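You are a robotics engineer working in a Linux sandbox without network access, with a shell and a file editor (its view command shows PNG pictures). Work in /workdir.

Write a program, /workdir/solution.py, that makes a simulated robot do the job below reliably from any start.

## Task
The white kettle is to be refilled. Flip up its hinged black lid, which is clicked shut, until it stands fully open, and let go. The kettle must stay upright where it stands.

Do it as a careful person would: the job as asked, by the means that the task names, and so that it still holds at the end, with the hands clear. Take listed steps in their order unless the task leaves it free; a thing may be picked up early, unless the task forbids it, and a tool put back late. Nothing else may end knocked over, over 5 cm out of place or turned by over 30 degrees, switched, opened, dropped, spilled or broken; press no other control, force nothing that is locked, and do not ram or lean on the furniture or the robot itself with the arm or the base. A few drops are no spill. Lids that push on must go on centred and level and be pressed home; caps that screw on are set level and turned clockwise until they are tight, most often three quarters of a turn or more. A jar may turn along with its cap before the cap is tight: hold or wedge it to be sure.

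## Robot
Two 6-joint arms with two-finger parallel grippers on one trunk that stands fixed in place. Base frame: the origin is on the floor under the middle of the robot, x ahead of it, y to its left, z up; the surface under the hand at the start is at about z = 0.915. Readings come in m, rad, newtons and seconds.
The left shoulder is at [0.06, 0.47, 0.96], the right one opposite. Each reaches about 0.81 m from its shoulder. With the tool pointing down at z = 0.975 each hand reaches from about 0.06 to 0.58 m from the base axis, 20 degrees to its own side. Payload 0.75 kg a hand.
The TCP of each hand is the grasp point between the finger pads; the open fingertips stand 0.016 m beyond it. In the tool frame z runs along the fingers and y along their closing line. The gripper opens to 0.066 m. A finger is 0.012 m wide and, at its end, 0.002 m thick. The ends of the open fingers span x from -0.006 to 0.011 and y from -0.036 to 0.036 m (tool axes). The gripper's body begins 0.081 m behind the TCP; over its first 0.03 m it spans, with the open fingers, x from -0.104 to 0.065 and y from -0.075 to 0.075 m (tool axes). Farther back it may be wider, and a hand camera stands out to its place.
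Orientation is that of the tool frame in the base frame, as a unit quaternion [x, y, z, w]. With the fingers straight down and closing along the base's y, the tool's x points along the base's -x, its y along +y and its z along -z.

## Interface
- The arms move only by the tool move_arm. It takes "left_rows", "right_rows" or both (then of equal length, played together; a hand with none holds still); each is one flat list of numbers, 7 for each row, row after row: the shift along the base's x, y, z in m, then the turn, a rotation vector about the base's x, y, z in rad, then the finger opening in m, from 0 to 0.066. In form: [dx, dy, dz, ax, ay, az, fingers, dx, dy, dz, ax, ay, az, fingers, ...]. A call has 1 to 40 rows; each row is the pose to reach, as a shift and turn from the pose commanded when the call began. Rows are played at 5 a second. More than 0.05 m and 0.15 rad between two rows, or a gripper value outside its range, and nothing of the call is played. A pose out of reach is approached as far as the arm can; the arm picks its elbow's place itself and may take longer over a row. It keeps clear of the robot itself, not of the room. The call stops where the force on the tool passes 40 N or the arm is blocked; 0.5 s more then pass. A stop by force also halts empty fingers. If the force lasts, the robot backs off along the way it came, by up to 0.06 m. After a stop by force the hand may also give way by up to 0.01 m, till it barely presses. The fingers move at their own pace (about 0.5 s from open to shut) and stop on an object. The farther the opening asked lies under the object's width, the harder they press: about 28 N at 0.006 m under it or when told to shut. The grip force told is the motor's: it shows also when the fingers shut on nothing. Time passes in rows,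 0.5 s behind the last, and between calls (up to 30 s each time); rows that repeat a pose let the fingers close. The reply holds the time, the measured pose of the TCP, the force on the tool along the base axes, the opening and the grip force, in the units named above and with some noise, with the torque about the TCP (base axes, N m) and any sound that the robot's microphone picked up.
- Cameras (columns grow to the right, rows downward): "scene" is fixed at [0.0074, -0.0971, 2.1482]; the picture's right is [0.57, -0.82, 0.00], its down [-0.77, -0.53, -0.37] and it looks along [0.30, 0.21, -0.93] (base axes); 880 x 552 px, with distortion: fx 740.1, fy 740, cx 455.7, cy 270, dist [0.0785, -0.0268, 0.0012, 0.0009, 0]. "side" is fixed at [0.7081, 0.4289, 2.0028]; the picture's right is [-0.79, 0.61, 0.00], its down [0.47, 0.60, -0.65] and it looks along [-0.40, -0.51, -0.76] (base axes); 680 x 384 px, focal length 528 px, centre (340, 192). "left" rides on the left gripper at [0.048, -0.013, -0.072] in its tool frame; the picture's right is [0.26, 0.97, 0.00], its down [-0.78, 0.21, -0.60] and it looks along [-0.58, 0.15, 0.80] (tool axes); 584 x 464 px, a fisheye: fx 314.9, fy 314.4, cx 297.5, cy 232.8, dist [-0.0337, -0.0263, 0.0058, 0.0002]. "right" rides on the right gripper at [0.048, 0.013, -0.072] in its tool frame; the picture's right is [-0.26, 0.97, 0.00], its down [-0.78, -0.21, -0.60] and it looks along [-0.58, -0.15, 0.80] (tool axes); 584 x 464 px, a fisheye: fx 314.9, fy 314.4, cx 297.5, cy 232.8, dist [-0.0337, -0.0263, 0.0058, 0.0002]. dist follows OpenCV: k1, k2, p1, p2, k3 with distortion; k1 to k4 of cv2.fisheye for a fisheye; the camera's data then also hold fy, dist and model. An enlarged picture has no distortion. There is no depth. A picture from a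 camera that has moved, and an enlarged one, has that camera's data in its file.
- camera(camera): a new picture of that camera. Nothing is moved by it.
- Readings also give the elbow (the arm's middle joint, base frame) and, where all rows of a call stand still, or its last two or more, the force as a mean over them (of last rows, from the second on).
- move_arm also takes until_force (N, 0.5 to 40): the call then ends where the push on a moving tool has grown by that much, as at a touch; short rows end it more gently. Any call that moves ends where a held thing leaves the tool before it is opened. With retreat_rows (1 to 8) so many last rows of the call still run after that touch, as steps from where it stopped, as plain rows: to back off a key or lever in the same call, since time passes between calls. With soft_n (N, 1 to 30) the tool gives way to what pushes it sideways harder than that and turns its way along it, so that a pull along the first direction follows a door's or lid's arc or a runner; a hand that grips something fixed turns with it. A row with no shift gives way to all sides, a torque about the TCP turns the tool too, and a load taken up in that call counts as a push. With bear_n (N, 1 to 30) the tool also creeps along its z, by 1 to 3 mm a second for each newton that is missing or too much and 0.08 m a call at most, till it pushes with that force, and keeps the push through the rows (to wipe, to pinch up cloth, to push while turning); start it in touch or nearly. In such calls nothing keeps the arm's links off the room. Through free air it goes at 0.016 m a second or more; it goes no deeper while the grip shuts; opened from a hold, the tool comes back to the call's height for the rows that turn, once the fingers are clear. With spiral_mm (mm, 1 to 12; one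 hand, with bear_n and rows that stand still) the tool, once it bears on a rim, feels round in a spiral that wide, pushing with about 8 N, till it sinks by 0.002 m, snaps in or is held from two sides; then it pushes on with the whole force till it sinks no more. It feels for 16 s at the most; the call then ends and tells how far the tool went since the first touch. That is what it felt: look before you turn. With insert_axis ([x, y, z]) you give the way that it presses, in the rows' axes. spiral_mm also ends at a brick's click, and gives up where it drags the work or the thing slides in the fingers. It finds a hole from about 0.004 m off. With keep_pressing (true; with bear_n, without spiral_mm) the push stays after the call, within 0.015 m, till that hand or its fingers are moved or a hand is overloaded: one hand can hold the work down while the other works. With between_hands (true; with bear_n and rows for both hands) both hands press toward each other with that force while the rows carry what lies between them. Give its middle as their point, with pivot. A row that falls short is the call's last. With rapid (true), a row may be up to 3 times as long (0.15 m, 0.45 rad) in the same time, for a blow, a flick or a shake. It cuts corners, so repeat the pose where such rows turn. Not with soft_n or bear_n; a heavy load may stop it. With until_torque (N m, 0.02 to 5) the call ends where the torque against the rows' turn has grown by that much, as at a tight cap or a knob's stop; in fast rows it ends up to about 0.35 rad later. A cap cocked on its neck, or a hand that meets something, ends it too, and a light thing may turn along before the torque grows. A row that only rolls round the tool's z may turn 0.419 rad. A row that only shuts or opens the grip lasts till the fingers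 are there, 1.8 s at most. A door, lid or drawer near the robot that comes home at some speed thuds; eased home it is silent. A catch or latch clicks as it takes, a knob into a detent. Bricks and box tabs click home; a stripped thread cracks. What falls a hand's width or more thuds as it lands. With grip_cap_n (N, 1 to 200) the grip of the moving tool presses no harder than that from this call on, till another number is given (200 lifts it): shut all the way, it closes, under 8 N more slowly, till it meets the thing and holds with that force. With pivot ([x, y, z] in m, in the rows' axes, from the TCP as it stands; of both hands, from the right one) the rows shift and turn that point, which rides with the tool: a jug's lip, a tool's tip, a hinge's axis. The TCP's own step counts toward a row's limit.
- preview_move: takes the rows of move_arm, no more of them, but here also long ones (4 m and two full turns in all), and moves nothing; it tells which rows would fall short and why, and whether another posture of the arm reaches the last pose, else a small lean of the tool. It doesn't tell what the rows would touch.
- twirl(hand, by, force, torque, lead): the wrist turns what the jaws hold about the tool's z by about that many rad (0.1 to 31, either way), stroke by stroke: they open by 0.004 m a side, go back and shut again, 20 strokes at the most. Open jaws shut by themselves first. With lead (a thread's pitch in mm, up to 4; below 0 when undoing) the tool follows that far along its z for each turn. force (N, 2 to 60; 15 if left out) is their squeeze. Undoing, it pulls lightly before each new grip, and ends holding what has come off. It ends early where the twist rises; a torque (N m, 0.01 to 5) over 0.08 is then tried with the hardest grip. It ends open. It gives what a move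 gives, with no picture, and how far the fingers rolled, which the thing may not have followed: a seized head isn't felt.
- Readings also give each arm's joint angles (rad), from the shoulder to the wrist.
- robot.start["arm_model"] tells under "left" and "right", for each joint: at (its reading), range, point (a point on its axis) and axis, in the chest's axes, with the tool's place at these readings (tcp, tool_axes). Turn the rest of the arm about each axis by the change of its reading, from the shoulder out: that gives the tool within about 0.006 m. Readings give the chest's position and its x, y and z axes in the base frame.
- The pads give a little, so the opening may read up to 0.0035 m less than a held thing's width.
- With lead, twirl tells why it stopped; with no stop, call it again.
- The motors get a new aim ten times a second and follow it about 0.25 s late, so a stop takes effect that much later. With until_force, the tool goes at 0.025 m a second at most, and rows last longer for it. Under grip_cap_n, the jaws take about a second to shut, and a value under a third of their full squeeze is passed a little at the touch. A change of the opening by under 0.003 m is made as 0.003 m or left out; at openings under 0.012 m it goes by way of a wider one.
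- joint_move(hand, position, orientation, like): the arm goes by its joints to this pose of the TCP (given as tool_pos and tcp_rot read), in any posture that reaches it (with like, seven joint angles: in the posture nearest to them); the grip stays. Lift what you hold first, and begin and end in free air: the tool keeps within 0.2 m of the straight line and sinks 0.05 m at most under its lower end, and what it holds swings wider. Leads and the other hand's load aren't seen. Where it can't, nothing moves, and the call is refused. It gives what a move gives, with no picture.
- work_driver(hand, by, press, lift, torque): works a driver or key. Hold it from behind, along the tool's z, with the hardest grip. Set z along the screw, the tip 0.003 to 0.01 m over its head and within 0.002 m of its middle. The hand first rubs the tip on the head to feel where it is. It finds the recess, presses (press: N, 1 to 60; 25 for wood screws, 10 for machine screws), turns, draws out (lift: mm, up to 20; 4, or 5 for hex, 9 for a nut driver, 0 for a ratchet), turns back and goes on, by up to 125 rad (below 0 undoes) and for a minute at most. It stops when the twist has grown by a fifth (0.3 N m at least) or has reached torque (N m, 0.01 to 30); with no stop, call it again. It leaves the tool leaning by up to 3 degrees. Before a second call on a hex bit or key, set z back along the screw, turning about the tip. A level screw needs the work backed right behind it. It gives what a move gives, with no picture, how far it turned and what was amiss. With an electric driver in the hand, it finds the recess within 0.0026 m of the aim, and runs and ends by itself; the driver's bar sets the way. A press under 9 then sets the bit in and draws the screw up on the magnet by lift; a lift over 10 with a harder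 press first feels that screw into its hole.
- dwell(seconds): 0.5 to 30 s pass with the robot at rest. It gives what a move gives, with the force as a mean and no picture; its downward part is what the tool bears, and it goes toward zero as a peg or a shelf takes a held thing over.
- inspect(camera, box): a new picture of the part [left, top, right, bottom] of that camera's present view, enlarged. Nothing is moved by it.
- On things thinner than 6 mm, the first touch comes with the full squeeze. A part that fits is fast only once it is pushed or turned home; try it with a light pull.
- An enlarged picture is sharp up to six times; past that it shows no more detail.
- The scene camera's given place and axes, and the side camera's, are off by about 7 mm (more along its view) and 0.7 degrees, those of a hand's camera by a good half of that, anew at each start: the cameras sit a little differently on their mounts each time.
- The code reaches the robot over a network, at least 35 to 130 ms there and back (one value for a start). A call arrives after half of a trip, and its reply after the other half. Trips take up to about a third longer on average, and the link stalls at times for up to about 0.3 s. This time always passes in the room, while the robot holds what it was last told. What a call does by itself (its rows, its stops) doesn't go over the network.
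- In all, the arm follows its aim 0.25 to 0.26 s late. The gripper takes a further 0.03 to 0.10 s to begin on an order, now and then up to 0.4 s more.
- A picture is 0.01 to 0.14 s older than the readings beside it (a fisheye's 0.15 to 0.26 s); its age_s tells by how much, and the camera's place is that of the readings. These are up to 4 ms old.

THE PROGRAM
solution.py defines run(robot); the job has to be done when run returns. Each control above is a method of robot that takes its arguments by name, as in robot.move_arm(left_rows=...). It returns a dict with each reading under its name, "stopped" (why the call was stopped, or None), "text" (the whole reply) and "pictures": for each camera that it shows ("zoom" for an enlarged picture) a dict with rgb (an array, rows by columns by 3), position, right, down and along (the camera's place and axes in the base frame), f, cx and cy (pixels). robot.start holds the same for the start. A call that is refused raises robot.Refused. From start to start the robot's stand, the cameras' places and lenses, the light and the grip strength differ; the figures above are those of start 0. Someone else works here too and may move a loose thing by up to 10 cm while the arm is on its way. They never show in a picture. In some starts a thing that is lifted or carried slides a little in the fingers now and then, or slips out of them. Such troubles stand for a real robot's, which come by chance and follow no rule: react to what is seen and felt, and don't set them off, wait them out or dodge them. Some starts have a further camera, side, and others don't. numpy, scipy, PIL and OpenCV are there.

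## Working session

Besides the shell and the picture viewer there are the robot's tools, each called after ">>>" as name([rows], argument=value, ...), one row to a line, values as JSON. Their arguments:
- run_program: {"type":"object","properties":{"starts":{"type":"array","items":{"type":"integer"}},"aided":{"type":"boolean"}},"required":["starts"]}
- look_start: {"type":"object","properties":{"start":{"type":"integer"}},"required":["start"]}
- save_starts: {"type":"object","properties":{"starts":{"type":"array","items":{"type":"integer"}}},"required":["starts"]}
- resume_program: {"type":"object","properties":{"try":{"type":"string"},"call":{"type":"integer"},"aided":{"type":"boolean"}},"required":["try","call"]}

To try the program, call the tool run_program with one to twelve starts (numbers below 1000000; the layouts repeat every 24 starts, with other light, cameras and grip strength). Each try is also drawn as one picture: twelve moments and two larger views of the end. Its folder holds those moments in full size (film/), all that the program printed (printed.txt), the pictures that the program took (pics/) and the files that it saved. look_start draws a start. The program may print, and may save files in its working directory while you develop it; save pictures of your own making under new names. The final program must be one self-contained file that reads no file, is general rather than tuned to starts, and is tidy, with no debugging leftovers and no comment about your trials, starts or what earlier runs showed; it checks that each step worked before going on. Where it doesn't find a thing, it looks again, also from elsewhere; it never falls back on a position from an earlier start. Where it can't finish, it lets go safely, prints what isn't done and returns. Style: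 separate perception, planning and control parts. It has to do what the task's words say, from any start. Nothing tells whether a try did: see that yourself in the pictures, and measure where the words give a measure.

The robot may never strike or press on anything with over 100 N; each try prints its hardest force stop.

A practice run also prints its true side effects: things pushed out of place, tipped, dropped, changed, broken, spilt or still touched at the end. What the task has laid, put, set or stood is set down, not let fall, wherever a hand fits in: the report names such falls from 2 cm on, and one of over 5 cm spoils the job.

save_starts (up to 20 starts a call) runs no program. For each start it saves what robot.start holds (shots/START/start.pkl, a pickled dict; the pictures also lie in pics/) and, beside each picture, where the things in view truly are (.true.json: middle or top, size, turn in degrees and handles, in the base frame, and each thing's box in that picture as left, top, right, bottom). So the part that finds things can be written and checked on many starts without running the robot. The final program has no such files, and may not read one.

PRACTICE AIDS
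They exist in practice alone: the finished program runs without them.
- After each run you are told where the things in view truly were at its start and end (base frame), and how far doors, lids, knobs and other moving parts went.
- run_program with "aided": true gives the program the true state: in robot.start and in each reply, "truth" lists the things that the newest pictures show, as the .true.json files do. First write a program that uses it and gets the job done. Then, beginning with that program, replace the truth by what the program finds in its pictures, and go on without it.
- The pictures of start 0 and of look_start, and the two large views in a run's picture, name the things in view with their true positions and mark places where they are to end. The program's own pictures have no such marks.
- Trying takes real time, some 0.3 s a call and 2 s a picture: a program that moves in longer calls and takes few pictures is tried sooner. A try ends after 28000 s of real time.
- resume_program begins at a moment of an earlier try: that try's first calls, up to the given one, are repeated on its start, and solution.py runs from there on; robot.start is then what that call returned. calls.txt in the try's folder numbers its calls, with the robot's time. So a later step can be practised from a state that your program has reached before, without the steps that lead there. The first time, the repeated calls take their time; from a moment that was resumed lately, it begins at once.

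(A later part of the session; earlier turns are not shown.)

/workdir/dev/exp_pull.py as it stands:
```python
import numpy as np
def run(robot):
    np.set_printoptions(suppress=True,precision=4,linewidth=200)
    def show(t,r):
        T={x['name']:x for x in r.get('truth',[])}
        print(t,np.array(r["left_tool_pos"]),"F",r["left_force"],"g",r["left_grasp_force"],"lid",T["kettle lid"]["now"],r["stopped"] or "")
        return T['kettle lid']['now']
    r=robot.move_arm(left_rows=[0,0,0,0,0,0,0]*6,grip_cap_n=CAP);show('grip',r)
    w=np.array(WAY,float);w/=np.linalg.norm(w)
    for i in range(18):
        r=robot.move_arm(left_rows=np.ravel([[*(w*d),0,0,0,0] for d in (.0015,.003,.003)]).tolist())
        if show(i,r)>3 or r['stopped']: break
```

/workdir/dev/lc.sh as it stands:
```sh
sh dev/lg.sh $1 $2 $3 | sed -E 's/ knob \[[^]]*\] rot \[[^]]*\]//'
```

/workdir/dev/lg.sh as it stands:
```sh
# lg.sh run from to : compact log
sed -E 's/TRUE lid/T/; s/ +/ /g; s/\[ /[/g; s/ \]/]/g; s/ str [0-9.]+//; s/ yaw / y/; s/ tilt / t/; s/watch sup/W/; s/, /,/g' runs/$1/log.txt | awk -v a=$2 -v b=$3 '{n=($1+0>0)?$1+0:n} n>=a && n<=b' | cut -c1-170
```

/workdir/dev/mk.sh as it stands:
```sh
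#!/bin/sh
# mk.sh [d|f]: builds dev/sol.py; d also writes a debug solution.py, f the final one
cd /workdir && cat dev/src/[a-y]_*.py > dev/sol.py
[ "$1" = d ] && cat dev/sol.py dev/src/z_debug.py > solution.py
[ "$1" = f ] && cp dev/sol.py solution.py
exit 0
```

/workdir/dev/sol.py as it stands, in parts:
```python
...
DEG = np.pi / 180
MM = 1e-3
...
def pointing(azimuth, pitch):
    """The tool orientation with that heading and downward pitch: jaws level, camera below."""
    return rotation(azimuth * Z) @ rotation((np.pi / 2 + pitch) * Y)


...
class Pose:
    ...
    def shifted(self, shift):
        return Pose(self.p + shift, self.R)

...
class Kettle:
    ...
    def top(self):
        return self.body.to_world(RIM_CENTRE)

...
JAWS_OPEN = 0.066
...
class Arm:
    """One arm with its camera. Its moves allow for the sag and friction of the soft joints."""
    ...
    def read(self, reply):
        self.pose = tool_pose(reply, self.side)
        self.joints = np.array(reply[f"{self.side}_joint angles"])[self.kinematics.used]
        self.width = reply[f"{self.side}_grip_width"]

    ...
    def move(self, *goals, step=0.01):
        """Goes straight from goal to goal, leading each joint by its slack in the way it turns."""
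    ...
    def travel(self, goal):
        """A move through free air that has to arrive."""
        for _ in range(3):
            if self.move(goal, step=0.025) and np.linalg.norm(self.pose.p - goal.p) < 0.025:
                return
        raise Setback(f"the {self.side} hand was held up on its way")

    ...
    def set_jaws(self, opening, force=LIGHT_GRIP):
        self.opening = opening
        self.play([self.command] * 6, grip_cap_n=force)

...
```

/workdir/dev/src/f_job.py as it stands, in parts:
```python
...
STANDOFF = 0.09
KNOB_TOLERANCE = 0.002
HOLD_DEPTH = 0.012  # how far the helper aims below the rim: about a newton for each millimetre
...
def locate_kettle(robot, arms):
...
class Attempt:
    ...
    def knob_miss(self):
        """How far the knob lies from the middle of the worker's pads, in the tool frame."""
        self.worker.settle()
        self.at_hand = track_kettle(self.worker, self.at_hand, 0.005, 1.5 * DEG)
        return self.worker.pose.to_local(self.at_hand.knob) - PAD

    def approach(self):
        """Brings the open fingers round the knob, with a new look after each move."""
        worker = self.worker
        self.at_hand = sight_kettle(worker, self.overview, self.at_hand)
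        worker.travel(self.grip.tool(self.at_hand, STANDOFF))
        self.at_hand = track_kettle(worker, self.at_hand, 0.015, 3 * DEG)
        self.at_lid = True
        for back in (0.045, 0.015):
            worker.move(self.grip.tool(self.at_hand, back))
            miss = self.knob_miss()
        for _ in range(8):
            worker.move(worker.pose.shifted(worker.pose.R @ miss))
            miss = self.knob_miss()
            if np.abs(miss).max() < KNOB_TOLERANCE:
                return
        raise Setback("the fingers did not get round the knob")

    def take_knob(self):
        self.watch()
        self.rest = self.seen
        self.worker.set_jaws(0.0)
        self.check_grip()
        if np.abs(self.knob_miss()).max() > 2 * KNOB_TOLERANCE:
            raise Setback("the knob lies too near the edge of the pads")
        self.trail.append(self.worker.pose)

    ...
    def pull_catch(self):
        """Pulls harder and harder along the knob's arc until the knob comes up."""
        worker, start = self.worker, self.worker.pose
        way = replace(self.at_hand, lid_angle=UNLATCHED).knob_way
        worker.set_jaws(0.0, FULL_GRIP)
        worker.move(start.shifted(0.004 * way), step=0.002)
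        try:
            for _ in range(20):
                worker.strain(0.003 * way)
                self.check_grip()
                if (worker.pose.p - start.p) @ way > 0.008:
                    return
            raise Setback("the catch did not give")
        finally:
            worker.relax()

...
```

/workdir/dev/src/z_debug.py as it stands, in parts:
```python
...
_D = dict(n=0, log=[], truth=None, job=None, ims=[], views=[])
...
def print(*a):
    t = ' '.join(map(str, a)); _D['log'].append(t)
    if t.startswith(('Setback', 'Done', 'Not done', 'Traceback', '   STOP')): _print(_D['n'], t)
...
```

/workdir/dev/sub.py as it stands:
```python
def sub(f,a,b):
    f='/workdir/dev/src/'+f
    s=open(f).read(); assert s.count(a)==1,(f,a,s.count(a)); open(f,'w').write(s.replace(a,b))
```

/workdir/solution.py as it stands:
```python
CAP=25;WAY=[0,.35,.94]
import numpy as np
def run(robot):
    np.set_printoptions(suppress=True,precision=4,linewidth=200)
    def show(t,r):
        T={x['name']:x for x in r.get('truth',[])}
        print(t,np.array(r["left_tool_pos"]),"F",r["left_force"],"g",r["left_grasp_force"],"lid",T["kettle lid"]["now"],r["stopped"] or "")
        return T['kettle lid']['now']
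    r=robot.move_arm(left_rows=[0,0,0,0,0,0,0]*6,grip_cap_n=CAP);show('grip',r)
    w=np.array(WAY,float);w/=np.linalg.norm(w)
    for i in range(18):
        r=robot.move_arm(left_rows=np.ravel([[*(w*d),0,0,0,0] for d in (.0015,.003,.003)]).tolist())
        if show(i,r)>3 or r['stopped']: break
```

>>> resume_program(try="029_start48", call=36, aided=true)

```text
start 48: the program ran to its end; ended at 87 s after 10 calls; force stops 0; side effects: kettle is still touched; kettle lid is still touched; kettle lid does not stay where it was left; picture: runs/035_start48/film.png
truly, at the start (base frame, m): kettle lid middle [0.439, -0.067, 1.114], turned to -0.0 degrees (shut 0.0, open 82.0); slice of bread middle [0.371, 0.45, 0.922]; cereal dispenser knob middle [0.551, -0.35, 1.067], turned to -0.0 degrees (shut 0.0, open 360.0); slice of bread middle [0.371, 0.31, 0.922]; toaster cancel button middle [0.525, 0.48, 0.953], slid to -0.0 (shut 0.0, open 0.002); toaster browning dial middle [0.521, 0.42, 0.953], turned to 100.0 degrees (shut 0.0, open 250.0); dispenser tap middle [0.555, -0.7, 1.114], turned to 0.0 degrees (shut 0.0, open 50.0); toaster lever middle [0.631, 0.45, 1.041], slid to -0.0 (shut 0.0, open 0.076); cereal dispenser middle [0.64, -0.35, 1.1], turned -90.0 degrees; toaster middle [0.662, 0.45, 1.01], turned -90.0 degrees; iced tea dispenser middle [0.658, -0.7, 1.079], turned -90.0 degrees; breakfast drawers top drawer middle [0.491, -0.451, 0.754], slid to 0.0 (shut 0.0, open 0.42)
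truly, at the end (base frame, m): kettle lid middle [0.438, -0.065, 1.122], turned to 7.3 degrees (shut 0.0, open 82.0); kettle middle [0.438, -0.036, 1.014], turned 90.0 degrees; cereal dispenser knob middle [0.551, -0.35, 1.067], turned to -0.0 degrees (shut 0.0, open 360.0); cereal dispenser middle [0.64, -0.35, 1.1], turned -90.0 degrees; kettle base middle [0.63, 0.088, 0.926], turned -90.0 degrees; kettle plug middle [0.887, -0.07, 1.1], turned -90.0 degrees; kettle base cord middle [0.833, -0.01, 0.947]
truly, parts that move: kettle lid turns from 0 (shut) to 82 (open) degrees: -0 at the start, -0 to 7.3 on the way, 7.3 at the end; cereal dispenser knob turns from 0 (shut) to 360 (open) degrees: -0 at the start, -0 to -0 on the way, -0 at the end; toaster cancel button slides from 0 (shut) to 2 (open) mm: -0 at the start, -0 to -0 on the way, -0 at the end; toaster browning dial turns from 0 (shut) to 250 (open) degrees: 100 at the start, 100 to 100 on the way, 100 at the end; dispenser tap turns from 0 (shut) to 50 (open) degrees: 0 at the start, 0 to 0 on the way, 0 at the end; toaster lever slides from 0 (shut) to 76 (open) mm: -0 at the start, -0 to -0 on the way, -0 at the end; breakfast drawers top drawer slides from 0 (shut) to 420 (open) mm: 0 at the start, 0 to 0 on the way, 0 at the end
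grip [ 0.442  -0.07    1.1448] F [0.3, -2.8, -7.4] g 22.2 lid 0.0 
0 [ 0.4418 -0.0698  1.1449] F [-0.1, -2.4, -10.3] g 22.6 lid 0.0 
1 [ 0.4414 -0.0696  1.1449] F [-1.1, -2.6, -11.6] g 22.3 lid 0.0 
2 [ 0.4412 -0.0694  1.1449] F [3.6, -8.3, -9.1] g 21.7 lid 0.0 
3 [ 0.4406 -0.0689  1.1453] F [-1.8, -2.6, -13.0] g 22.0 lid 0.1 
4 [ 0.4401 -0.0685  1.1454] F [-3.7, 0.9, -16.3] g 21.8 lid 0.1 
5 [ 0.4396 -0.0681  1.1455] F [-6.5, 2.2, -17.3] g 22.3 lid 0.1 
6 [ 0.439  -0.0674  1.1457] F [-7.6, 4.2, -19.8] g 22.1 lid 0.1 
7 [ 0.4387 -0.0671  1.1459] F [-9.8, 7.3, -21.2] g 22.3 lid 0.2 
8 [ 0.4399 -0.0657  1.1555] F [-2.2, -1.5, -9.5] g 21.5 lid 7.2
```

```bash
cd /workdir; (echo "CAP=20;WAY=[0.1,0.1,1]"; cat dev/exp_pull.py) > solution.py
```

```text
(no output)
```

>>> resume_program(try="029_start48", call=36, aided=true)

```text
start 48: the program ran to its end; ended at 84 s after 8 calls; force stops 1, the hardest at 40 N; side effects: kettle lid is still touched; picture: runs/036_start48/film.png
truly, at the start (base frame, m): kettle lid middle [0.439, -0.067, 1.114], turned to -0.0 degrees (shut 0.0, open 82.0); slice of bread middle [0.371, 0.45, 0.922]; cereal dispenser knob middle [0.551, -0.35, 1.067], turned to -0.0 degrees (shut 0.0, open 360.0); slice of bread middle [0.371, 0.31, 0.922]; toaster cancel button middle [0.525, 0.48, 0.953], slid to -0.0 (shut 0.0, open 0.002); toaster browning dial middle [0.521, 0.42, 0.953], turned to 100.0 degrees (shut 0.0, open 250.0); dispenser tap middle [0.555, -0.7, 1.114], turned to 0.0 degrees (shut 0.0, open 50.0); toaster lever middle [0.631, 0.45, 1.041], slid to -0.0 (shut 0.0, open 0.076); cereal dispenser middle [0.64, -0.35, 1.1], turned -90.0 degrees; toaster middle [0.662, 0.45, 1.01], turned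 -90.0 degrees; iced tea dispenser middle [0.658, -0.7, 1.079], turned -90.0 degrees; breakfast drawers top drawer middle [0.491, -0.451, 0.754], slid to 0.0 (shut 0.0, open 0.42)
truly, at the end (base frame, m): kettle lid middle [0.438, -0.066, 1.114], turned to 0.0 degrees (shut 0.0, open 82.0); kettle middle [0.439, -0.038, 1.013], turned 90.0 degrees; cereal dispenser knob middle [0.551, -0.35, 1.067], turned to -0.0 degrees (shut 0.0, open 360.0); cereal dispenser middle [0.64, -0.35, 1.1], turned -90.0 degrees; kettle base middle [0.63, 0.088, 0.926], turned -90.0 degrees; kettle plug middle [0.887, -0.07, 1.1], turned -90.0 degrees; kettle base cord middle [0.833, -0.01, 0.947]; slice of bread middle [0.371, 0.31, 0.922]
truly, parts that move: kettle lid turns from 0 (shut) to 82 (open) degrees: -0 at the start, -0 to 0.2 on the way, 0 at the end; cereal dispenser knob turns from 0 (shut) to 360 (open) degrees: -0 at the start, -0 to -0 on the way, -0 at the end; toaster cancel button slides from 0 (shut) to 2 (open) mm: -0 at the start, -0 to -0 on the way, -0 at the end; toaster browning dial turns from 0 (shut) to 250 (open) degrees: 100 at the start, 100 to 100 on the way, 100 at the end; dispenser tap turns from 0 (shut) to 50 (open) degrees: 0 at the start, 0 to 0 on the way, 0 at the end; toaster lever slides from 0 (shut) to 76 (open) mm: -0 at the start, -0 to -0 on the way, -0 at the end; breakfast drawers top drawer slides from 0 (shut) to 420 (open) mm: 0 at the start, 0 to 0 on the way, 0 at the end
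grip [ 0.4421 -0.07    1.1448] F [1.5, -4.4, -6.1] g 16.7 lid 0.0 
0 [ 0.4417 -0.0697  1.145 ] F [-4.5, 3.9, -13.0] g 17.1 lid 0.1 
1 [ 0.4411 -0.0695  1.145 ] F [-6.6, 5.5, -15.0] g 16.8 lid 0.1 
2 [ 0.4406 -0.0691  1.1452] F [-10.0, 11.0, -18.4] g 16.7 lid 0.1 
3 [ 0.4404 -0.0689  1.1456] F [-11.5, 11.1, -19.0] g 16.5 lid 0.1 
4 [ 0.4402 -0.0689  1.1459] F [-16.1, 18.3, -24.1] g 16.4 lid 0.2 
5 [ 0.4402 -0.069   1.146 ] F [-18.2, 20.6, -24.6] g 16.2 lid 0.2 
6 [ 0.4398 -0.0693  1.1461] F [-5.7, 6.1, -6.5] g 17.0 lid 0.0 stopped in row 3 (left hand): the force on the tool passed its limit at 40 N (the readings are from after the stop); the commanded pose is now the measured one
```

```bash
cd /workdir; (echo "CAP=20;WAY=[-0.12,0.5,0.86]"; cat dev/exp_pull.py) > solution.py; python3 - <<'E'
import re,glob,numpy as np
o=[]
for f in sorted(glob.glob('runs/0[23][0-9]_*/log.txt')):
    F=[np.linalg.norm(eval(m)) for m in re.findall(r'strain l .* F (\[.*?\])',open(f).read())]
    R=[np.linalg.norm(eval(m)) for m in re.findall(r'strain r .* F (\[.*?\])',open(f).read())]
    M=[int(m) for m in re.findall(r'move . .* F (\d+)',open(f).read())]
    if F and R: o.append('%s:%.0f/%.0f/%d'%(f[5:16].replace('start',''),max(F),max(R),max(M)))
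print(*o)
E
```

```text
023_0/:17/19/25 023_10:29/20/20 023_6/:36/22/25 023_7/:23/20/19 024_41:19/20/23 024_42:12/20/22 024_43:24/20/22 024_44:16/20/21 024_45:16/16/20 024_46:18/17/20 024_47:21/21/24 024_48:24/23/26 024_49:24/22/20 024_51:17/17/24 024_52:18/17/21 025_41:21/19/24 025_45:14/16/22 025_7/:18/19/19 028_0/:17/21/23 028_41:18/15/23 028_45:15/22/20 029_43:24/19/23 029_48:28/32/27 029_50:24/19/20 032_0/:16/20/25 032_48:22/22/24 033_53:23/19/24 033_54:14/20/26 033_55:20/19/19 033_56:13/20/20 033_57:25/17/24 033_58:15/19/21 033_59:17/18/21 033_60:23/18/19 033_61:27/20/23 033_62:17/17/20 033_63:15/17/21 033_64:26/17/23
```

>>> resume_program(try="029_start48", call=36, aided=true)

```text
start 48: the program ran to its end; ended at 98 s after 19 calls; force stops 0; side effects: kettle is still touched; picture: runs/037_start48/film.png
truly, at the start (base frame, m): kettle lid middle [0.439, -0.067, 1.114], turned to -0.0 degrees (shut 0.0, open 82.0); slice of bread middle [0.371, 0.45, 0.922]; cereal dispenser knob middle [0.551, -0.35, 1.067], turned to -0.0 degrees (shut 0.0, open 360.0); slice of bread middle [0.371, 0.31, 0.922]; toaster cancel button middle [0.525, 0.48, 0.953], slid to -0.0 (shut 0.0, open 0.002); toaster browning dial middle [0.521, 0.42, 0.953], turned to 100.0 degrees (shut 0.0, open 250.0); dispenser tap middle [0.555, -0.7, 1.114], turned to 0.0 degrees (shut 0.0, open 50.0); toaster lever middle [0.631, 0.45, 1.041], slid to -0.0 (shut 0.0, open 0.076); cereal dispenser middle [0.64, -0.35, 1.1], turned -90.0 degrees; toaster middle [0.662, 0.45, 1.01], turned -90.0 degrees; iced tea dispenser middle [0.658, -0.7, 1.079], turned -90.0 degrees; breakfast drawers top drawer middle [0.491, -0.451, 0.754], slid to 0.0 (shut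 0.0, open 0.42)
truly, at the end (base frame, m): kettle lid middle [0.437, -0.064, 1.114], turned to -0.0 degrees (shut 0.0, open 82.0); kettle middle [0.438, -0.036, 1.013], turned 89.0 degrees; cereal dispenser knob middle [0.551, -0.35, 1.067], turned to -0.0 degrees (shut 0.0, open 360.0); cereal dispenser middle [0.64, -0.35, 1.1], turned -90.0 degrees; kettle base middle [0.63, 0.088, 0.926], turned -90.0 degrees; kettle plug middle [0.887, -0.07, 1.1], turned -90.0 degrees; kettle base cord middle [0.833, -0.01, 0.947]
truly, parts that move: kettle lid turns from 0 (shut) to 82 (open) degrees: -0 at the start, -0 to 0.1 on the way, -0 at the end; cereal dispenser knob turns from 0 (shut) to 360 (open) degrees: -0 at the start, -0 to -0 on the way, -0 at the end; toaster cancel button slides from 0 (shut) to 2 (open) mm: -0 at the start, -0 to -0 on the way, -0 at the end; toaster browning dial turns from 0 (shut) to 250 (open) degrees: 100 at the start, 100 to 100 on the way, 100 at the end; dispenser tap turns from 0 (shut) to 50 (open) degrees: 0 at the start, 0 to 0 on the way, 0 at the end; toaster lever slides from 0 (shut) to 76 (open) mm: -0 at the start, -0 to -0 on the way, -0 at the end; breakfast drawers top drawer slides from 0 (shut) to 420 (open) mm: 0 at the start, 0 to 0 on the way, 0 at the end
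grip [ 0.4421 -0.07    1.1448] F [1.5, -4.4, -6.1] g 16.7 lid 0.0 
0 [ 0.4419 -0.0698  1.1449] F [-0.5, -2.3, -9.9] g 17.1 lid 0.0 
1 [ 0.4418 -0.0697  1.1449] F [8.6, -14.9, -4.8] g 16.7 lid 0.0 
2 [ 0.4415 -0.0694  1.145 ] F [11.1, -19.2, -4.2] g 16.7 lid 0.0 
3 [ 0.4412 -0.0691  1.145 ] F [12.6, -22.0, -3.8] g 17.0 lid 0.0 
4 [ 0.4405 -0.0686  1.1451] F [11.6, -21.5, -5.5] g 16.9 lid 0.0 
5 [ 0.4402 -0.0678  1.1451] F [10.0, -20.0, -7.4] g 16.7 lid 0.0 
6 [ 0.4395 -0.0672  1.1453] F [11.0, -20.6, -7.3] g 16.6 lid 0.0 
7 [ 0.4391 -0.0668  1.1454] F [16.2, -28.7, -3.7] g 16.4 lid 0.1 
8 [ 0.4385 -0.0662  1.1454] F [7.2, -17.1, -10.6] g 17.1 lid 0.1 
9 [ 0.4379 -0.0653  1.1455] F [10.0, -18.4, -10.9] g 16.8 lid 0.1 
10 [ 0.437  -0.0647  1.1459] F [9.0, -18.6, -12.1] g 16.8 lid 0.1 
11 [ 0.4367 -0.0644  1.146 ] F [11.5, -22.6, -10.9] g 16.9 lid 0.1 
12 [ 0.4366 -0.0639  1.1464] F [9.2, -21.7, -12.5] g 16.9 lid 0.1 
13 [ 0.4364 -0.0635  1.1465] F [15.3, -28.8, -7.9] g 17.1 lid 0.1 
14 [ 0.4359 -0.0628  1.1468] F [11.8, -26.6, -11.1] g 16.3 lid 0.1 
15 [ 0.4352 -0.0623  1.1471] F [12.8, -26.4, -11.2] g 16.5 lid 0.1 
16 [ 0.4343 -0.061   1.1485] F [10.4, -22.0, -11.3] g 15.0 lid 0.1 
17 [ 0.4377 -0.0445  1.1882] F [-3.5, 3.8, -4.4] g 21.1 lid -0.0 stopped in row 3 (left hand): the held thing left the tool; the commanded pose is now the measured one
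```

```bash
cd /workdir/dev; python3 - <<'E'
from sub import sub
sub('f_job.py','KNOB_TOLERANCE = 0.002','KNOB_TOLERANCE = np.array([2, 3, 2]) * MM  # along the tool\'s axes')
sub('f_job.py','if np.abs(miss).max() < KNOB_TOLERANCE:','if np.all(np.abs(miss) < KNOB_TOLERANCE):')
sub('f_job.py','if np.abs(self.knob_miss()).max() > 2 * KNOB_TOLERANCE:','if np.any(np.abs(self.knob_miss()) > 2 * KNOB_TOLERANCE):')
E
cat > push.py <<'E'
_run2 = _run
def _run(robot):
    side, az, dist, off = PUSH
    arms = {s: Arm(robot, s) for s in ('left', 'right')}; arm = arms[side]
    k = locate_kettle(robot, arms); axes = pointing(az * DEG, 28 * DEG); d = np.array([np.cos(az * DEG), np.sin(az * DEG), 0])
    c = np.r_[k.top[:2], 0.99] + off * np.cross(Z, d); s = Pose(c - d * 0.14, axes)
    arm.set_jaws(0.0); arm.travel(s.shifted(0.15 * Z - .04 * d)); arm.travel(s)
    arm.move(s.shifted(d * (0.048 + dist)), step=0.004); arm.move(s, s.shifted(0.15 * Z - .04 * d), step=0.02); arm.set_jaws(JAWS_OPEN); arm.travel(arm.home)
    print('PUSHED')
    _run2(robot)
E
cd ..; sh dev/mk.sh d; (echo "PUSH=('left',-55,0.10,0)"; cat dev/push.py) >> solution.py; cat dev/t_plan.py | head -40
```

```text
import pickle,time
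from sol import *
np.set_printoptions(suppress=True,linewidth=200)
st=pickle.load(open('/workdir/shots/3/start.pkl','rb'))
K={s:Kinematics(st,s) for s in('left','right')}
def d(w,k): return w.p.round(2),round(np.arctan2(w.R[1,2],w.R[0,2])/DEG),round(float(k.stretch(w)),2)
print([d(plan_survey(k),k) for k in K.values()])
for x,y,yaw in [(.44,.03,0),(.44,-.02,0),(.44,-.07,0),(.44,.13,0),(.44,-.10,0),(.44,-.13,0),(.44,-.17,0),(.36,-.07,0),(.36,-.14,0),(.5,-.02,0),(.5,-.07,0),(.54,-.02,0),(.54,-.07,0),(.5,-.14,0),(.44,-.07,25),(.44,-.07,-25)]:
  try:
    t=time.time();k=Kettle.standing(x,y,yaw*DEG);g=plan_grip(k,K)
    S=swing_stages(k);T=[g.tool(s) for s in S];o='right' if g.side=='left' else 'left';w=plan_watch(k,g,K[o]);v=plan_overview(k,g,K[g.side])
    print(x,y,yaw,g.side,np.round(np.array([g.azimuth,g.pitch_shut,g.pitch_open])/DEG),'str',np.round([K[g.side].stretch(p) for p in T],3)[::5],'room',np.round([clearance(p,s.faces()[0][:,0])*1e3 for p,s in zip(T,S)]).min(),'watch',*d(w,K[o]),'over',*d(v,K[g.side]),'%.1fs'%(time.time()-t))
  except Setback as e: print(x,y,yaw,e)
```

>>> run_program(starts=[3,2], aided=true)

```text
start 3: the program ran to its end; ended at 215 s after 106 calls; force stops 0; side effects: kettle was pushed out of place; picture: runs/038_start3/film.png
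truly, at the start (base frame, m): kettle lid middle [0.439, -0.067, 1.114], turned to -0.0 degrees (shut 0.0, open 82.0); slice of bread middle [0.371, 0.45, 0.922]; cereal dispenser knob middle [0.551, -0.35, 1.067], turned to -0.0 degrees (shut 0.0, open 360.0); slice of bread middle [0.371, 0.31, 0.922]; toaster cancel button middle [0.525, 0.48, 0.953], slid to -0.0 (shut 0.0, open 0.002); toaster browning dial middle [0.521, 0.42, 0.953], turned to 100.0 degrees (shut 0.0, open 250.0); dispenser tap middle [0.555, -0.7, 1.114], turned to 0.0 degrees (shut 0.0, open 50.0); toaster lever middle [0.631, 0.45, 1.041], slid to -0.0 (shut 0.0, open 0.076); cereal dispenser middle [0.64, -0.35, 1.1], turned -90.0 degrees; toaster middle [0.662, 0.45, 1.01], turned -90.0 degrees; iced tea dispenser middle [0.658, -0.7, 1.079], turned -90.0 degrees; breakfast drawers top drawer middle [0.491, -0.451, 0.754], slid to 0.0 (shut 0.0, open 0.42)
truly, at the end (base frame, m): kettle lid middle [0.502, -0.095, 1.171], turned to 81.9 degrees (shut 0.0, open 82.0); slice of bread middle [0.371, 0.45, 0.922]; cereal dispenser knob middle [0.551, -0.35, 1.067], turned to -0.0 degrees (shut 0.0, open 360.0); slice of bread middle [0.371, 0.31, 0.922]; toaster cancel button middle [0.525, 0.48, 0.953], slid to -0.0 (shut 0.0, open 0.002); toaster browning dial middle [0.521, 0.42, 0.953], turned to 100.0 degrees (shut 0.0, open 250.0); dispenser tap middle [0.555, -0.7, 1.114], turned to 0.0 degrees (shut 0.0, open 50.0); toaster lever middle [0.631, 0.45, 1.041], slid to -0.0 (shut 0.0, open 0.076); cereal dispenser middle [0.64, -0.35, 1.1], turned -90.0 degrees; toaster middle [0.662, 0.45, 1.01], turned -90.0 degrees; kettle middle [0.504, -0.117, 1.013], turned 93.0 degrees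; iced tea dispenser middle [0.658, -0.7, 1.079], turned -90.0 degrees
truly, parts that move: kettle lid turns from 0 (shut) to 82 (open) degrees: -0 at the start, -0 to 81.9 on the way, 81.9 at the end; cereal dispenser knob turns from 0 (shut) to 360 (open) degrees: -0 at the start, -0 to -0 on the way, -0 at the end; toaster cancel button slides from 0 (shut) to 2 (open) mm: -0 at the start, -0 to -0 on the way, -0 at the end; toaster browning dial turns from 0 (shut) to 250 (open) degrees: 100 at the start, 100 to 100 on the way, 100 at the end; dispenser tap turns from 0 (shut) to 50 (open) degrees: 0 at the start, 0 to 0 on the way, 0 at the end; toaster lever slides from 0 (shut) to 76 (open) mm: -0 at the start, -0 to -0 on the way, -0 at the end; breakfast drawers top drawer slides from 0 (shut) to 420 (open) mm: 0 at the start, 0 to 0 on the way, 0 at the end; kettle switch turns from 0 (shut) to 14 (open) degrees: -0 at the start, -0 to -0 on the way, 0 at the end
50 Setback: the lid is still shut.
106 Done: the lid stands fully open, the kettle is upright and the hands are clear.

start 2: the program ran to its end; ended at 173 s after 83 calls; force stops 0; side effects: kettle was pushed out of place; picture: runs/038_start2/film.png
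truly, at the start (base frame, m): kettle lid middle [0.439, -0.017, 1.114], turned to -0.0 degrees (shut 0.0, open 82.0); slice of bread middle [0.371, 0.5, 0.922]; slice of bread middle [0.371, 0.36, 0.922]; toaster browning dial middle [0.521, 0.47, 0.953], turned to 100.0 degrees (shut 0.0, open 250.0); dispenser tap middle [0.555, -0.65, 1.114], turned to 0.0 degrees (shut 0.0, open 50.0); toaster cancel button middle [0.525, 0.53, 0.953], slid to -0.0 (shut 0.0, open 0.002); cereal dispenser knob middle [0.551, -0.3, 1.067], turned to -0.0 degrees (shut 0.0, open 360.0); toaster lever middle [0.631, 0.5, 1.041], slid to -0.0 (shut 0.0, open 0.076); toaster middle [0.662, 0.5, 1.01], turned -90.0 degrees; cereal dispenser middle [0.64, -0.3, 1.1], turned -90.0 degrees; iced tea dispenser middle [0.658, -0.65, 1.079], turned -90.0 degrees; dispenser lid middle [0.68, -0.65, 1.258], turned 90.0 degrees
truly, at the end (base frame, m): kettle lid middle [0.47, -0.042, 1.171], turned to 81.8 degrees (shut 0.0, open 82.0); slice of bread middle [0.371, 0.5, 0.922]; slice of bread middle [0.371, 0.36, 0.922]; toaster browning dial middle [0.521, 0.47, 0.953], turned to 100.0 degrees (shut 0.0, open 250.0); dispenser tap middle [0.555, -0.65, 1.114], turned to 0.0 degrees (shut 0.0, open 50.0); toaster cancel button middle [0.525, 0.53, 0.953], slid to -0.0 (shut 0.0, open 0.002); cereal dispenser knob middle [0.551, -0.3, 1.067], turned to -0.0 degrees (shut 0.0, open 360.0); toaster lever middle [0.631, 0.5, 1.041], slid to -0.0 (shut 0.0, open 0.076); toaster middle [0.662, 0.5, 1.01], turned -90.0 degrees; cereal dispenser middle [0.64, -0.3, 1.1], turned -90.0 degrees; iced tea dispenser middle [0.658, -0.65, 1.079], turned -90.0 degrees; dispenser lid middle [0.68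, -0.65, 1.258], turned 90.0 degrees
truly, parts that move: kettle lid turns from 0 (shut) to 82 (open) degrees: -0 at the start, -0 to 81.8 on the way, 81.8 at the end; toaster browning dial turns from 0 (shut) to 250 (open) degrees: 100 at the start, 100 to 100 on the way, 100 at the end; dispenser tap turns from 0 (shut) to 50 (open) degrees: 0 at the start, 0 to 0 on the way, 0 at the end; toaster cancel button slides from 0 (shut) to 2 (open) mm: -0 at the start, -0 to -0 on the way, -0 at the end; cereal dispenser knob turns from 0 (shut) to 360 (open) degrees: -0 at the start, -0 to -0 on the way, -0 at the end; toaster lever slides from 0 (shut) to 76 (open) mm: -0 at the start, -0 to -0 on the way, -0 at the end; kettle switch turns from 0 (shut) to 14 (open) degrees: -0 at the start, -0 to -0 on the way, 0 at the end; snack cupboard drawer slides from 0 (shut) to 420 (open) mm: 0 at the start, 0 to 0 on the way, 0 at the end
83 Done: the lid stands fully open, the kettle is upright and the hands are clear.
```

```bash
cd /workdir; python3 dev/sum.py 038; sh dev/lc.sh 038_start3 28 50 | cut -c1-170;  sh dev/lc.sh 038_start3 68 88 | cut -c1-170
```

```text
2 left [-48 22 65 ] str 6 Fz -12.6 g 24.6 [-1.1 1. 3.3] trk 5 3 sup 0.63 [0.71, 0.67] lid [5.8] 13 [82.0, 81.8] foot [0.4, 0.7, -0.2] yaw 0.5 maxz 0.3 tilt 0.4
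3 right [-18 22 20 ] right [-18 22 20 ] str 0 Fz 0 g [] trk 0 10 sup 0.5 [0.68, 0.73] lid [1.6] 13 [81.5, 81.5] foot [-0.4, 2.2, -0.1] yaw -0.2 maxz 0.3 tilt 0.9
      Setback: the lid is still shut.
29 track r sup 0.72 knob 0.73 lid -0.5 in tool [-1.6 0.1 10.7] T -0.0 k [0.503,-0.117,1.013] y93.0 t0
30 W 0.59 lid 0.54 LID -0.5 foot [0. 0. 0.] rot [0. 0. 0.] T -0.0 k [0.503,-0.117,1.013] y93.0 t0
33 track r sup 0.71 knob 0.71 lid -0.5 in tool [-1. -0.2 8.8] T 0.0 k [0.504,-0.117,1.013] y93.0 t0
35 move r err [-0.4 -1.4 -3.5] [0. 0.1 -0.3] lead [4 -5 -22 7 1 -17] F 22 w 0.0228 g 32.2 
36 strain r [0.5007 -0.1644 1.1367] lead [5 -6 -26 5 2 -17] F [-11.7,-19.3,-8.1] w 0.0228 g 31.9 T 0.1 k [0.504,-0.117,1.013] y93.0 t0
37 strain r [0.501 -0.1628 1.1373] lead [5 -9 -26 3 1 -13] F [-11.8,-20.3,-8.5] w 0.0228 g 31.7 T 0.1 k [0.504,-0.116,1.013] y93.0 t1
38 strain r [0.501 -0.1611 1.1379] lead [4 -11 -28 1 2 -8] F [-11.1,-18.9,-9.7] w 0.0228 g 32.2 T 0.1 k [0.504,-0.115,1.014] y93.0 t1
39 strain r [0.5009 -0.1593 1.1386] lead [3 -15 -27 -2 -1 -3] F [-12.8,-19.9,-15.2] w 0.0228 g 31.3 T 0.1 k [0.504,-0.115,1.014] y93.0 t1
40 strain r [0.5004 -0.1574 1.1394] lead [2 -16 -30 -6 0 1] F [-14.1,-20.7,-18.2] w 0.0228 g 32.3 T 0.1 k [0.504,-0.114,1.014] y93.0 t2
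41 strain r [0.5005 -0.1553 1.1402] lead [2 -20 -28 -8 -2 6] F [-13.9,-22.1,-18.5] w 0.0228 g 32.5 T 0.2 k [0.504,-0.113,1.015] y93.0 t2
42 strain r [0.5007 -0.1535 1.1409] lead [1 -23 -29 -9 -2 5] F [-14.2,-22.1,-19.9] w 0.0228 g 32.3 T 0.2 k [0.504,-0.112,1.015] y94.0 t3
43 move r err [-0.3 -0.1 -0.2] [0.2 0.1 -0.1] lead [3 -6 -8 2 -2 -8] F 4 w 0.0228 g 31.9 
44 W 0.61 lid 0.62 LID 1.6 foot [1.1 -1.2 -0.2] rot [-0.9 0.1 0.2] T 0.1 k [0.503,-0.112,1.015] y93.0 t3
45 move r err [-0.2 -0.2 -0.2] [-0. -0.2 -0.4] lead [-5 -33 6 -2 -15 -6] F 20 w 0.0228 g 31.9 
47 move r err [0.3 2.9 -2.4] [-0.9 0.4 0.9] lead [0 -36 -11 2 3 0] F 8 w 0.0654 g 0.0 
48 move r err [-1.9 -1.8 4.7] [0.4 -0.5 0.1] lead [-5 2 -16 16 5 -3] F 26 w 0.0654 g 0.0 
49 move r err [-2. 1.8 3.2] [0.8 -0.7 -0.] lead [-7 12 -14 1 4 -3] F 18 w 0.0654 g 0.0 
50 move l err [-1.6 0.9 5.6] [0.9 -1.6 -0.2] lead [-5 -13 23 -3 -1 11] F 12 w 0.0657 g 0.1 
Setback: the lid is still shut.
70 track r sup 0.71 knob 0.71 lid -0.5 in tool [-0.6 -0.2 8.7] T -0.0 k [0.504,-0.117,1.013] y93.0 t0
72 move r err [-0.3 -1.4 -3.4] [0. 0.5 -0.2] lead [2 -2 -22 10 5 -14] F 20 w 0.0228 g 31.7 
73 strain r [0.5006 -0.1652 1.1369] lead [3 -4 -24 4 1 -16] F [-11.4,-19.0,-4.3] w 0.0228 g 32.0 T 0.1 k [0.503,-0.117,1.013] y93.0 t0
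74 strain r [0.5008 -0.1633 1.1375] lead [2 -10 -22 4 -3 -14] F [-11.5,-20.3,-7.1] w 0.0228 g 31.9 T 0.1 k [0.504,-0.116,1.013] y93.0 t0
75 strain r [0.5009 -0.1625 1.1382] lead [4 -10 -26 -1 -1 -10] F [-12.9,-20.1,-8.8] w 0.0228 g 32.4 T 0.1 k [0.504,-0.116,1.013] y93.0 t1
76 strain r [0.5015 -0.1604 1.1387] lead [4 -16 -22 -4 -2 -1] F [-12.9,-20.9,-15.1] w 0.0228 g 31.9 T 0.1 k [0.504,-0.115,1.014] y93.0 t1
77 strain r [0.5014 -0.1586 1.1395] lead [3 -18 -24 -5 -3 1] F [-13.3,-21.6,-16.6] w 0.0228 g 31.3 T 0.1 k [0.504,-0.114,1.014] y93.0 t2
78 strain r [0.5009 -0.1568 1.1401] lead [2 -20 -26 -9 -4 4] F [-13.8,-22.1,-17.8] w 0.0228 g 32.2 T 0.1 k [0.504,-0.113,1.014] y93.0 t2
79 strain r [0.5012 -0.155 1.141] lead [2 -22 -26 -11 -3 2] F [-13.4,-21.8,-19.2] w 0.0228 g 32.0 T 0.2 k [0.504,-0.113,1.015] y93.0 t2
80 strain r [0.5021 -0.1554 1.1499] lead [3 -18 -23 3 -3 2] F [-8.5,-14.8,-12.2] w 0.0224 g 31.0 T 7.8 k [0.504,-0.114,1.014] y93.0 t1
81 move r err [-0.4 -1.2 0.4] [-0.3 -0. -0.4] lead [-1 -5 -13 20 -4 -11] F 15 w 0.0224 g 31.0 
82 W 0.63 lid 0.62 LID 9.2 foot [0. 0.3 -0.4] rot [-0.3 0.3 -0.4] T 8.7 k [0.504,-0.115,1.014] y93.0 t1
84 move r err [0.4 0.1 0.9] [0.8 -0.1 0.5] lead [2 3 -18 5 8 -16] F 20 w 0.0232 g 11.9 
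85 W 0.61 lid 0.56 LID 22.7 foot [-0.4 0.6 -0.4] rot [0.2 0.1 -0.3] T 22.2 k [0.504,-0.117,1.013] y93.0 t0
86 move r err [0.4 -0.2 -0.7] [-0.2 0.2 -0.1] lead [3 1 -16 3 7 -11] F 23 w 0.0232 g 11.9 
87 W 0.60 lid 0.54 LID 33.6 foot [-0.2 1. -0.7] rot [0.5 -0. -0.4] T 32.3 k [0.504,-0.117,1.013] y93.0 t0
88 move r err [-0.1 -0.6 -0.] [-0.1 0. 0.1] lead [3 5 -23 4 10 -12] F 24 w 0.0232 g 12.2 
```

View /workdir/runs/038_start3/film.png

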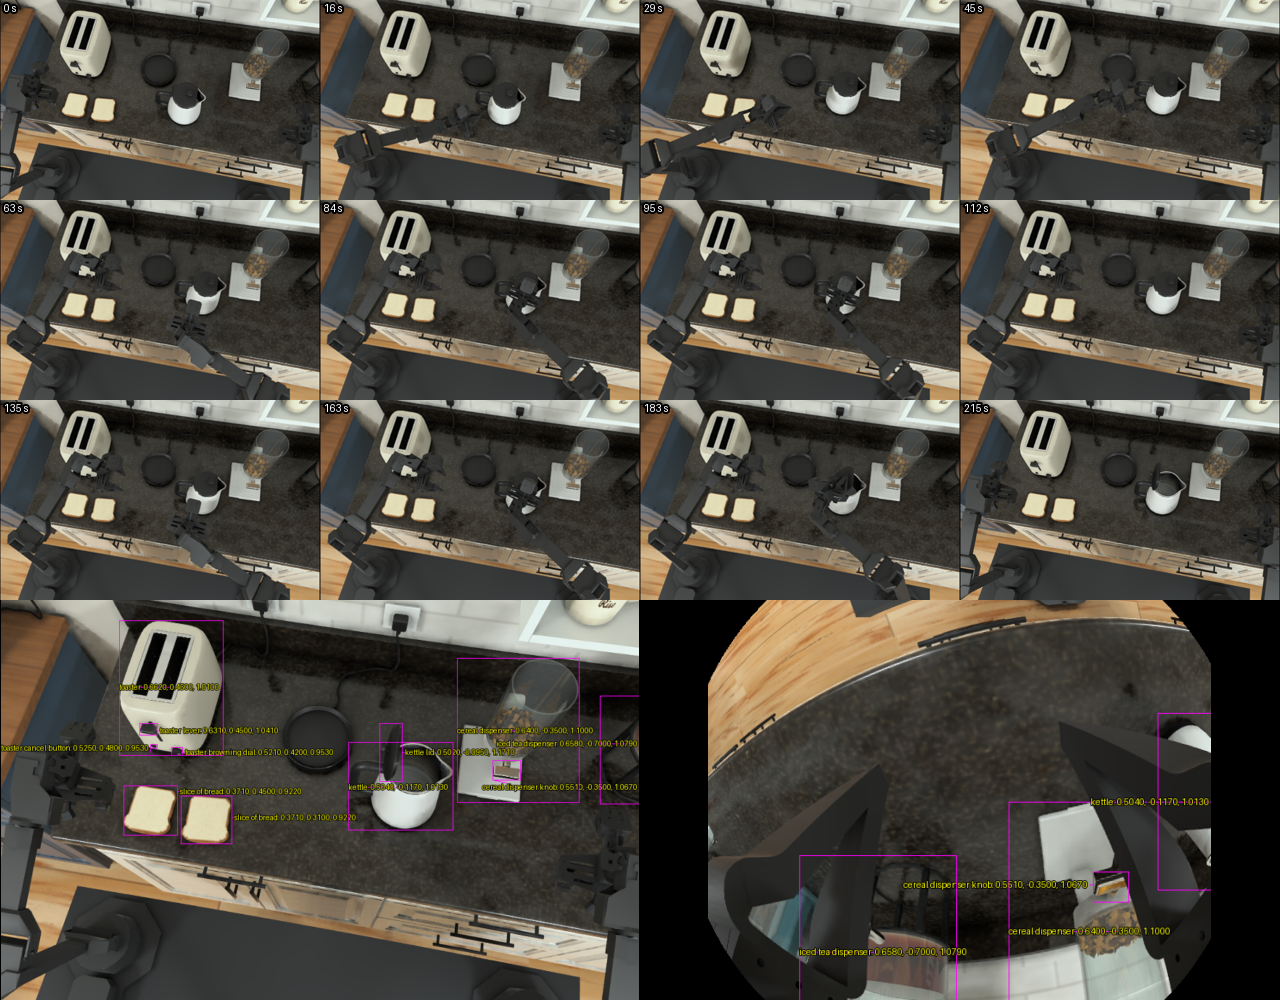

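```bash
cd /workdir/dev; python3 - <<'E'
from sub import sub
sub('f_job.py','if (worker.pose.p - start.p) @ way > 0.008:','if worker.pose.p[2] > start.p[2] + 0.007:')
E
cat > stale.py <<'E'
_voc = views_of_counter
def views_of_counter(robot, arms):
    for v in _voc(robot, arms):
        if v.fisheye or not any('PUSHED' in l for l in _D['log']): yield v
_sk = sight_kettle
def sight_kettle(arm, pose, expected):
    k = _sk(arm, pose, expected); _D['sk'] = _D.get('sk', 0) + 1
    return replace(k, body=k.body.shifted(np.array([0.05, -0.07, 0]))) if _D['sk'] == 2 else k
E
cd ..; sh dev/mk.sh d; (echo "PUSH=('right',50,0.09,0.025)"; cat dev/push.py dev/stale.py) >> solution.py
```

```text
(no output)
```

>>> run_program(starts=[4,5], aided=true)

```text
start 4: the program ran to its end; ended at 227 s after 100 calls; force stops 0; side effects: kettle was pushed out of place; picture: runs/039_start4/film.png
truly, at the start (base frame, m): kettle lid middle [0.439, 0.033, 1.114], turned to -0.0 degrees (shut 0.0, open 82.0); slice of bread middle [0.371, 0.41, 0.922]; slice of bread middle [0.371, 0.55, 0.922]; dispenser tap middle [0.555, -0.6, 1.114], turned to 0.0 degrees (shut 0.0, open 50.0); toaster browning dial middle [0.521, 0.52, 0.953], turned to 100.0 degrees (shut 0.0, open 250.0); toaster cancel button middle [0.525, 0.58, 0.953], slid to -0.0 (shut 0.0, open 0.002); cereal dispenser knob middle [0.551, -0.25, 1.067], turned to -0.0 degrees (shut 0.0, open 360.0); toaster lever middle [0.631, 0.55, 1.041], slid to -0.0 (shut 0.0, open 0.076); toaster middle [0.662, 0.55, 1.01], turned -90.0 degrees; iced tea dispenser middle [0.658, -0.6, 1.079], turned -90.0 degrees; dispenser lid middle [0.68, -0.6, 1.258], turned 90.0 degrees; cereal dispenser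 middle [0.64, -0.25, 1.1], turned -90.0 degrees
truly, at the end (base frame, m): kettle lid middle [0.485, 0.149, 1.171], turned to 81.9 degrees (shut 0.0, open 82.0); slice of bread middle [0.371, 0.41, 0.922]; slice of bread middle [0.371, 0.55, 0.922]; dispenser tap middle [0.555, -0.6, 1.114], turned to 0.0 degrees (shut 0.0, open 50.0); toaster browning dial middle [0.521, 0.52, 0.953], turned to 100.0 degrees (shut 0.0, open 250.0); toaster cancel button middle [0.525, 0.58, 0.953], slid to -0.0 (shut 0.0, open 0.002); cereal dispenser knob middle [0.551, -0.25, 1.067], turned to -0.0 degrees (shut 0.0, open 360.0); toaster lever middle [0.631, 0.55, 1.041], slid to -0.0 (shut 0.0, open 0.076); toaster middle [0.662, 0.55, 1.01], turned -90.0 degrees; iced tea dispenser middle [0.658, -0.6, 1.079], turned -90.0 degrees; dispenser lid middle [0.68, -0.6, 1.258], turned 90.0 degrees; kettle middle [0.485, 0.127, 1.013], turned 90.0 degrees; cereal dispenser middle [0.64, -0.25, 1.1], turned -90.0 degrees
truly, parts that move: kettle lid turns from 0 (shut) to 82 (open) degrees: -0 at the start, -0 to 82 on the way, 81.9 at the end; dispenser tap turns from 0 (shut) to 50 (open) degrees: 0 at the start, 0 to 0 on the way, 0 at the end; toaster browning dial turns from 0 (shut) to 250 (open) degrees: 100 at the start, 100 to 100 on the way, 100 at the end; toaster cancel button slides from 0 (shut) to 2 (open) mm: -0 at the start, -0 to -0 on the way, -0 at the end; cereal dispenser knob turns from 0 (shut) to 360 (open) degrees: -0 at the start, -0 to -0 on the way, -0 at the end; toaster lever slides from 0 (shut) to 76 (open) mm: -0 at the start, -0 to -0 on the way, -0 at the end; kettle switch turns from 0 (shut) to 14 (open) degrees: -0 at the start, -0 to -0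 on the way, 0 at the end; breakfast drawers top drawer slides from 0 (shut) to 420 (open) mm: 0 at the start, 0 to 0 on the way, 0 at the end
27 Setback: the left camera lost sight of the kettle.
100 Done: the lid stands fully open, the kettle is upright and the hands are clear.

start 5: the program ran to its end; ended at 228 s after 104 calls; force stops 0; side effects: kettle was pushed out of place; picture: runs/039_start5/film.png
truly, at the start (base frame, m): kettle lid middle [0.439, -0.017, 1.114], turned to -0.0 degrees (shut 0.0, open 82.0); slice of bread middle [0.371, 0.5, 0.922]; slice of bread middle [0.371, 0.36, 0.922]; toaster browning dial middle [0.521, 0.47, 0.953], turned to 100.0 degrees (shut 0.0, open 250.0); toaster cancel button middle [0.525, 0.53, 0.953], slid to -0.0 (shut 0.0, open 0.002); dispenser tap middle [0.555, -0.65, 1.114], turned to 0.0 degrees (shut 0.0, open 50.0); cereal dispenser knob middle [0.551, -0.3, 1.067], turned to -0.0 degrees (shut 0.0, open 360.0); toaster lever middle [0.631, 0.5, 1.041], slid to -0.0 (shut 0.0, open 0.076); toaster middle [0.662, 0.5, 1.01], turned -90.0 degrees; cereal dispenser middle [0.64, -0.3, 1.1], turned -90.0 degrees; iced tea dispenser middle [0.658, -0.65, 1.079], turned -90.0 degrees; dispenser lid middle [0.68, -0.65, 1.258], turned 90.0 degrees
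truly, at the end (base frame, m): kettle lid middle [0.502, 0.07, 1.171], turned to 81.9 degrees (shut 0.0, open 82.0); slice of bread middle [0.371, 0.5, 0.922]; slice of bread middle [0.371, 0.36, 0.922]; toaster browning dial middle [0.521, 0.47, 0.953], turned to 100.0 degrees (shut 0.0, open 250.0); dispenser tap middle [0.555, -0.65, 1.114], turned to 0.0 degrees (shut 0.0, open 50.0); cereal dispenser knob middle [0.551, -0.3, 1.067], turned to -0.0 degrees (shut 0.0, open 360.0); toaster lever middle [0.631, 0.5, 1.041], slid to -0.0 (shut 0.0, open 0.076); toaster middle [0.662, 0.5, 1.01], turned -90.0 degrees; cereal dispenser middle [0.64, -0.3, 1.1], turned -90.0 degrees; iced tea dispenser middle [0.658, -0.65, 1.079], turned -90.0 degrees; dispenser lid middle [0.68, -0.65, 1.258], turned 90.0 degrees
truly, parts that move: kettle lid turns from 0 (shut) to 82 (open) degrees: -0 at the start, -0 to 81.9 on the way, 81.9 at the end; toaster browning dial turns from 0 (shut) to 250 (open) degrees: 100 at the start, 100 to 100 on the way, 100 at the end; toaster cancel button slides from 0 (shut) to 2 (open) mm: -0 at the start, -0 to -0 on the way, -0 at the end; dispenser tap turns from 0 (shut) to 50 (open) degrees: 0 at the start, 0 to 0 on the way, 0 at the end; cereal dispenser knob turns from 0 (shut) to 360 (open) degrees: -0 at the start, -0 to -0 on the way, -0 at the end; toaster lever slides from 0 (shut) to 76 (open) mm: -0 at the start, -0 to -0 on the way, -0 at the end; kettle switch turns from 0 (shut) to 14 (open) degrees: -0 at the start, -0 to 0.1 on the way, 0 at the end; breakfast drawers top drawer slides from 0 (shut) to 420 (open) mm: 0 at the start, 0 to 0 on the way, 0 at the end
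27 Setback: the left camera lost sight of the kettle.
104 Done: the lid stands fully open, the kettle is upright and the hands are clear.
```

```bash
cd /workdir; python3 dev/sum.py 039; grep -h "search_kettle" runs/039_start5/log.txt | cut -c1-170; sh dev/mk.sh f; awk 'length>100{print FILENAME": "FNR": "$0}' dev/src/[a-f]*.py; grep -n "pose.p\[2\]" dev/src/f_job.py; python3 -m pyflakes solution.py 2>&1 | head
```

```text
4 left [-42 30 65 ] left [-42 30 65 ] str 8 Fz -20.1 g 28.4 [0.1 2.4 2.6] trk 6 2 sup 0.27 [0.7, 0.73] lid [7.6] 12 [82.7, 81.3] foot [-0.6, 3.4, 0.4] yaw -1.8 maxz 1.5 tilt 0.9
      Setback: the left camera lost sight of the kettle.
5 left [-36 26 65 ] left [-42 26 65 ] str 7 Fz -14.1 g 31.7 [-0.9 2.2 2.7] trk 6 2 sup 0.28 [0.71, 0.69] lid [6.7] 13 [81.3, 81.1] foot [-0.9, 0.6, -0.0] yaw -0.3 maxz 0.1 tilt 0.3
      Setback: the left camera lost sight of the kettle.
1 search_kettle sup 0.68 knob [ 0.442  -0.0288  1.1362] rot [ 0.5 -0.3 -0.1] lid -0.1 4.7s TRUE lid -0.0 k None yaw None tilt None
13 search_kettle sup 0.67 knob [ 0.4881 -0.0098  1.1333] rot [-2.2  4.1 -7.7] lid 1.5 3.9s TRUE lid -0.0 k None yaw None tilt None
17 search_kettle sup 0.67 knob [ 0.5006 -0.002   1.1347] rot [-1.8  0.1 -7.2] lid -0.0 2.8s TRUE lid -0.0 k [0.5, 0.048, 1.013] yaw 82.0 tilt 0
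21 search_kettle sup 0.66 knob [0.4905 0.004  1.1298] rot [-2.1  4.3 -7. ] lid 0.0 3.0s TRUE lid -0.0 k [0.5, 0.048, 1.013] yaw 82.0 tilt 0
32 search_kettle sup 0.66 knob [ 0.4849 -0.0039  1.1364] rot [-2.5  3.9 -7.1] lid 0.1 4.0s TRUE lid -0.0 k None yaw None tilt None
34 search_kettle sup 0.67 knob [ 0.5018 -0.0016  1.1362] rot [-1.6 -0.1 -7.4] lid -0.2 2.8s TRUE lid -0.0 k [0.5, 0.048, 1.013] yaw 82.0 tilt 0
36 search_kettle sup 0.65 knob [0.4911 0.0027 1.1339] rot [-2.4  4.  -7.1] lid 0.1 3.1s TRUE lid -0.0 k [0.5, 0.048, 1.013] yaw 82.0 tilt 0
dev/src/c_vision.py: 128:     offsets = steps[2:-2] + peak * (after - before) / np.maximum(2 * here - before - after, 1e-9) / 2
dev/src/c_vision.py: 251:     turned = best_of(fit_kettle(view, kettle, 0.01, 10 * DEG) for kettle in all_round(rough.model, 16))
dev/src/d_plan.py: 185:     return best_viewpoint(kinematics, kettle.top - 0.02 * Z, 52 * DEG, [0.31, 0.36, 0.41, 0.46], cost)
dev/src/e_control.py: 38:             rows = [[*(pose.p - self.command.p), *turn_between(self.command.R, pose.R), self.opening]
dev/src/e_control.py: 104:             fingers = find_fingers(take_picture(self.robot, self.side), Fingers(self.pose, self.width))
190:                if worker.pose.p[2] > start.p[2] + 0.007:
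python3.13: No module named pyflakes
```

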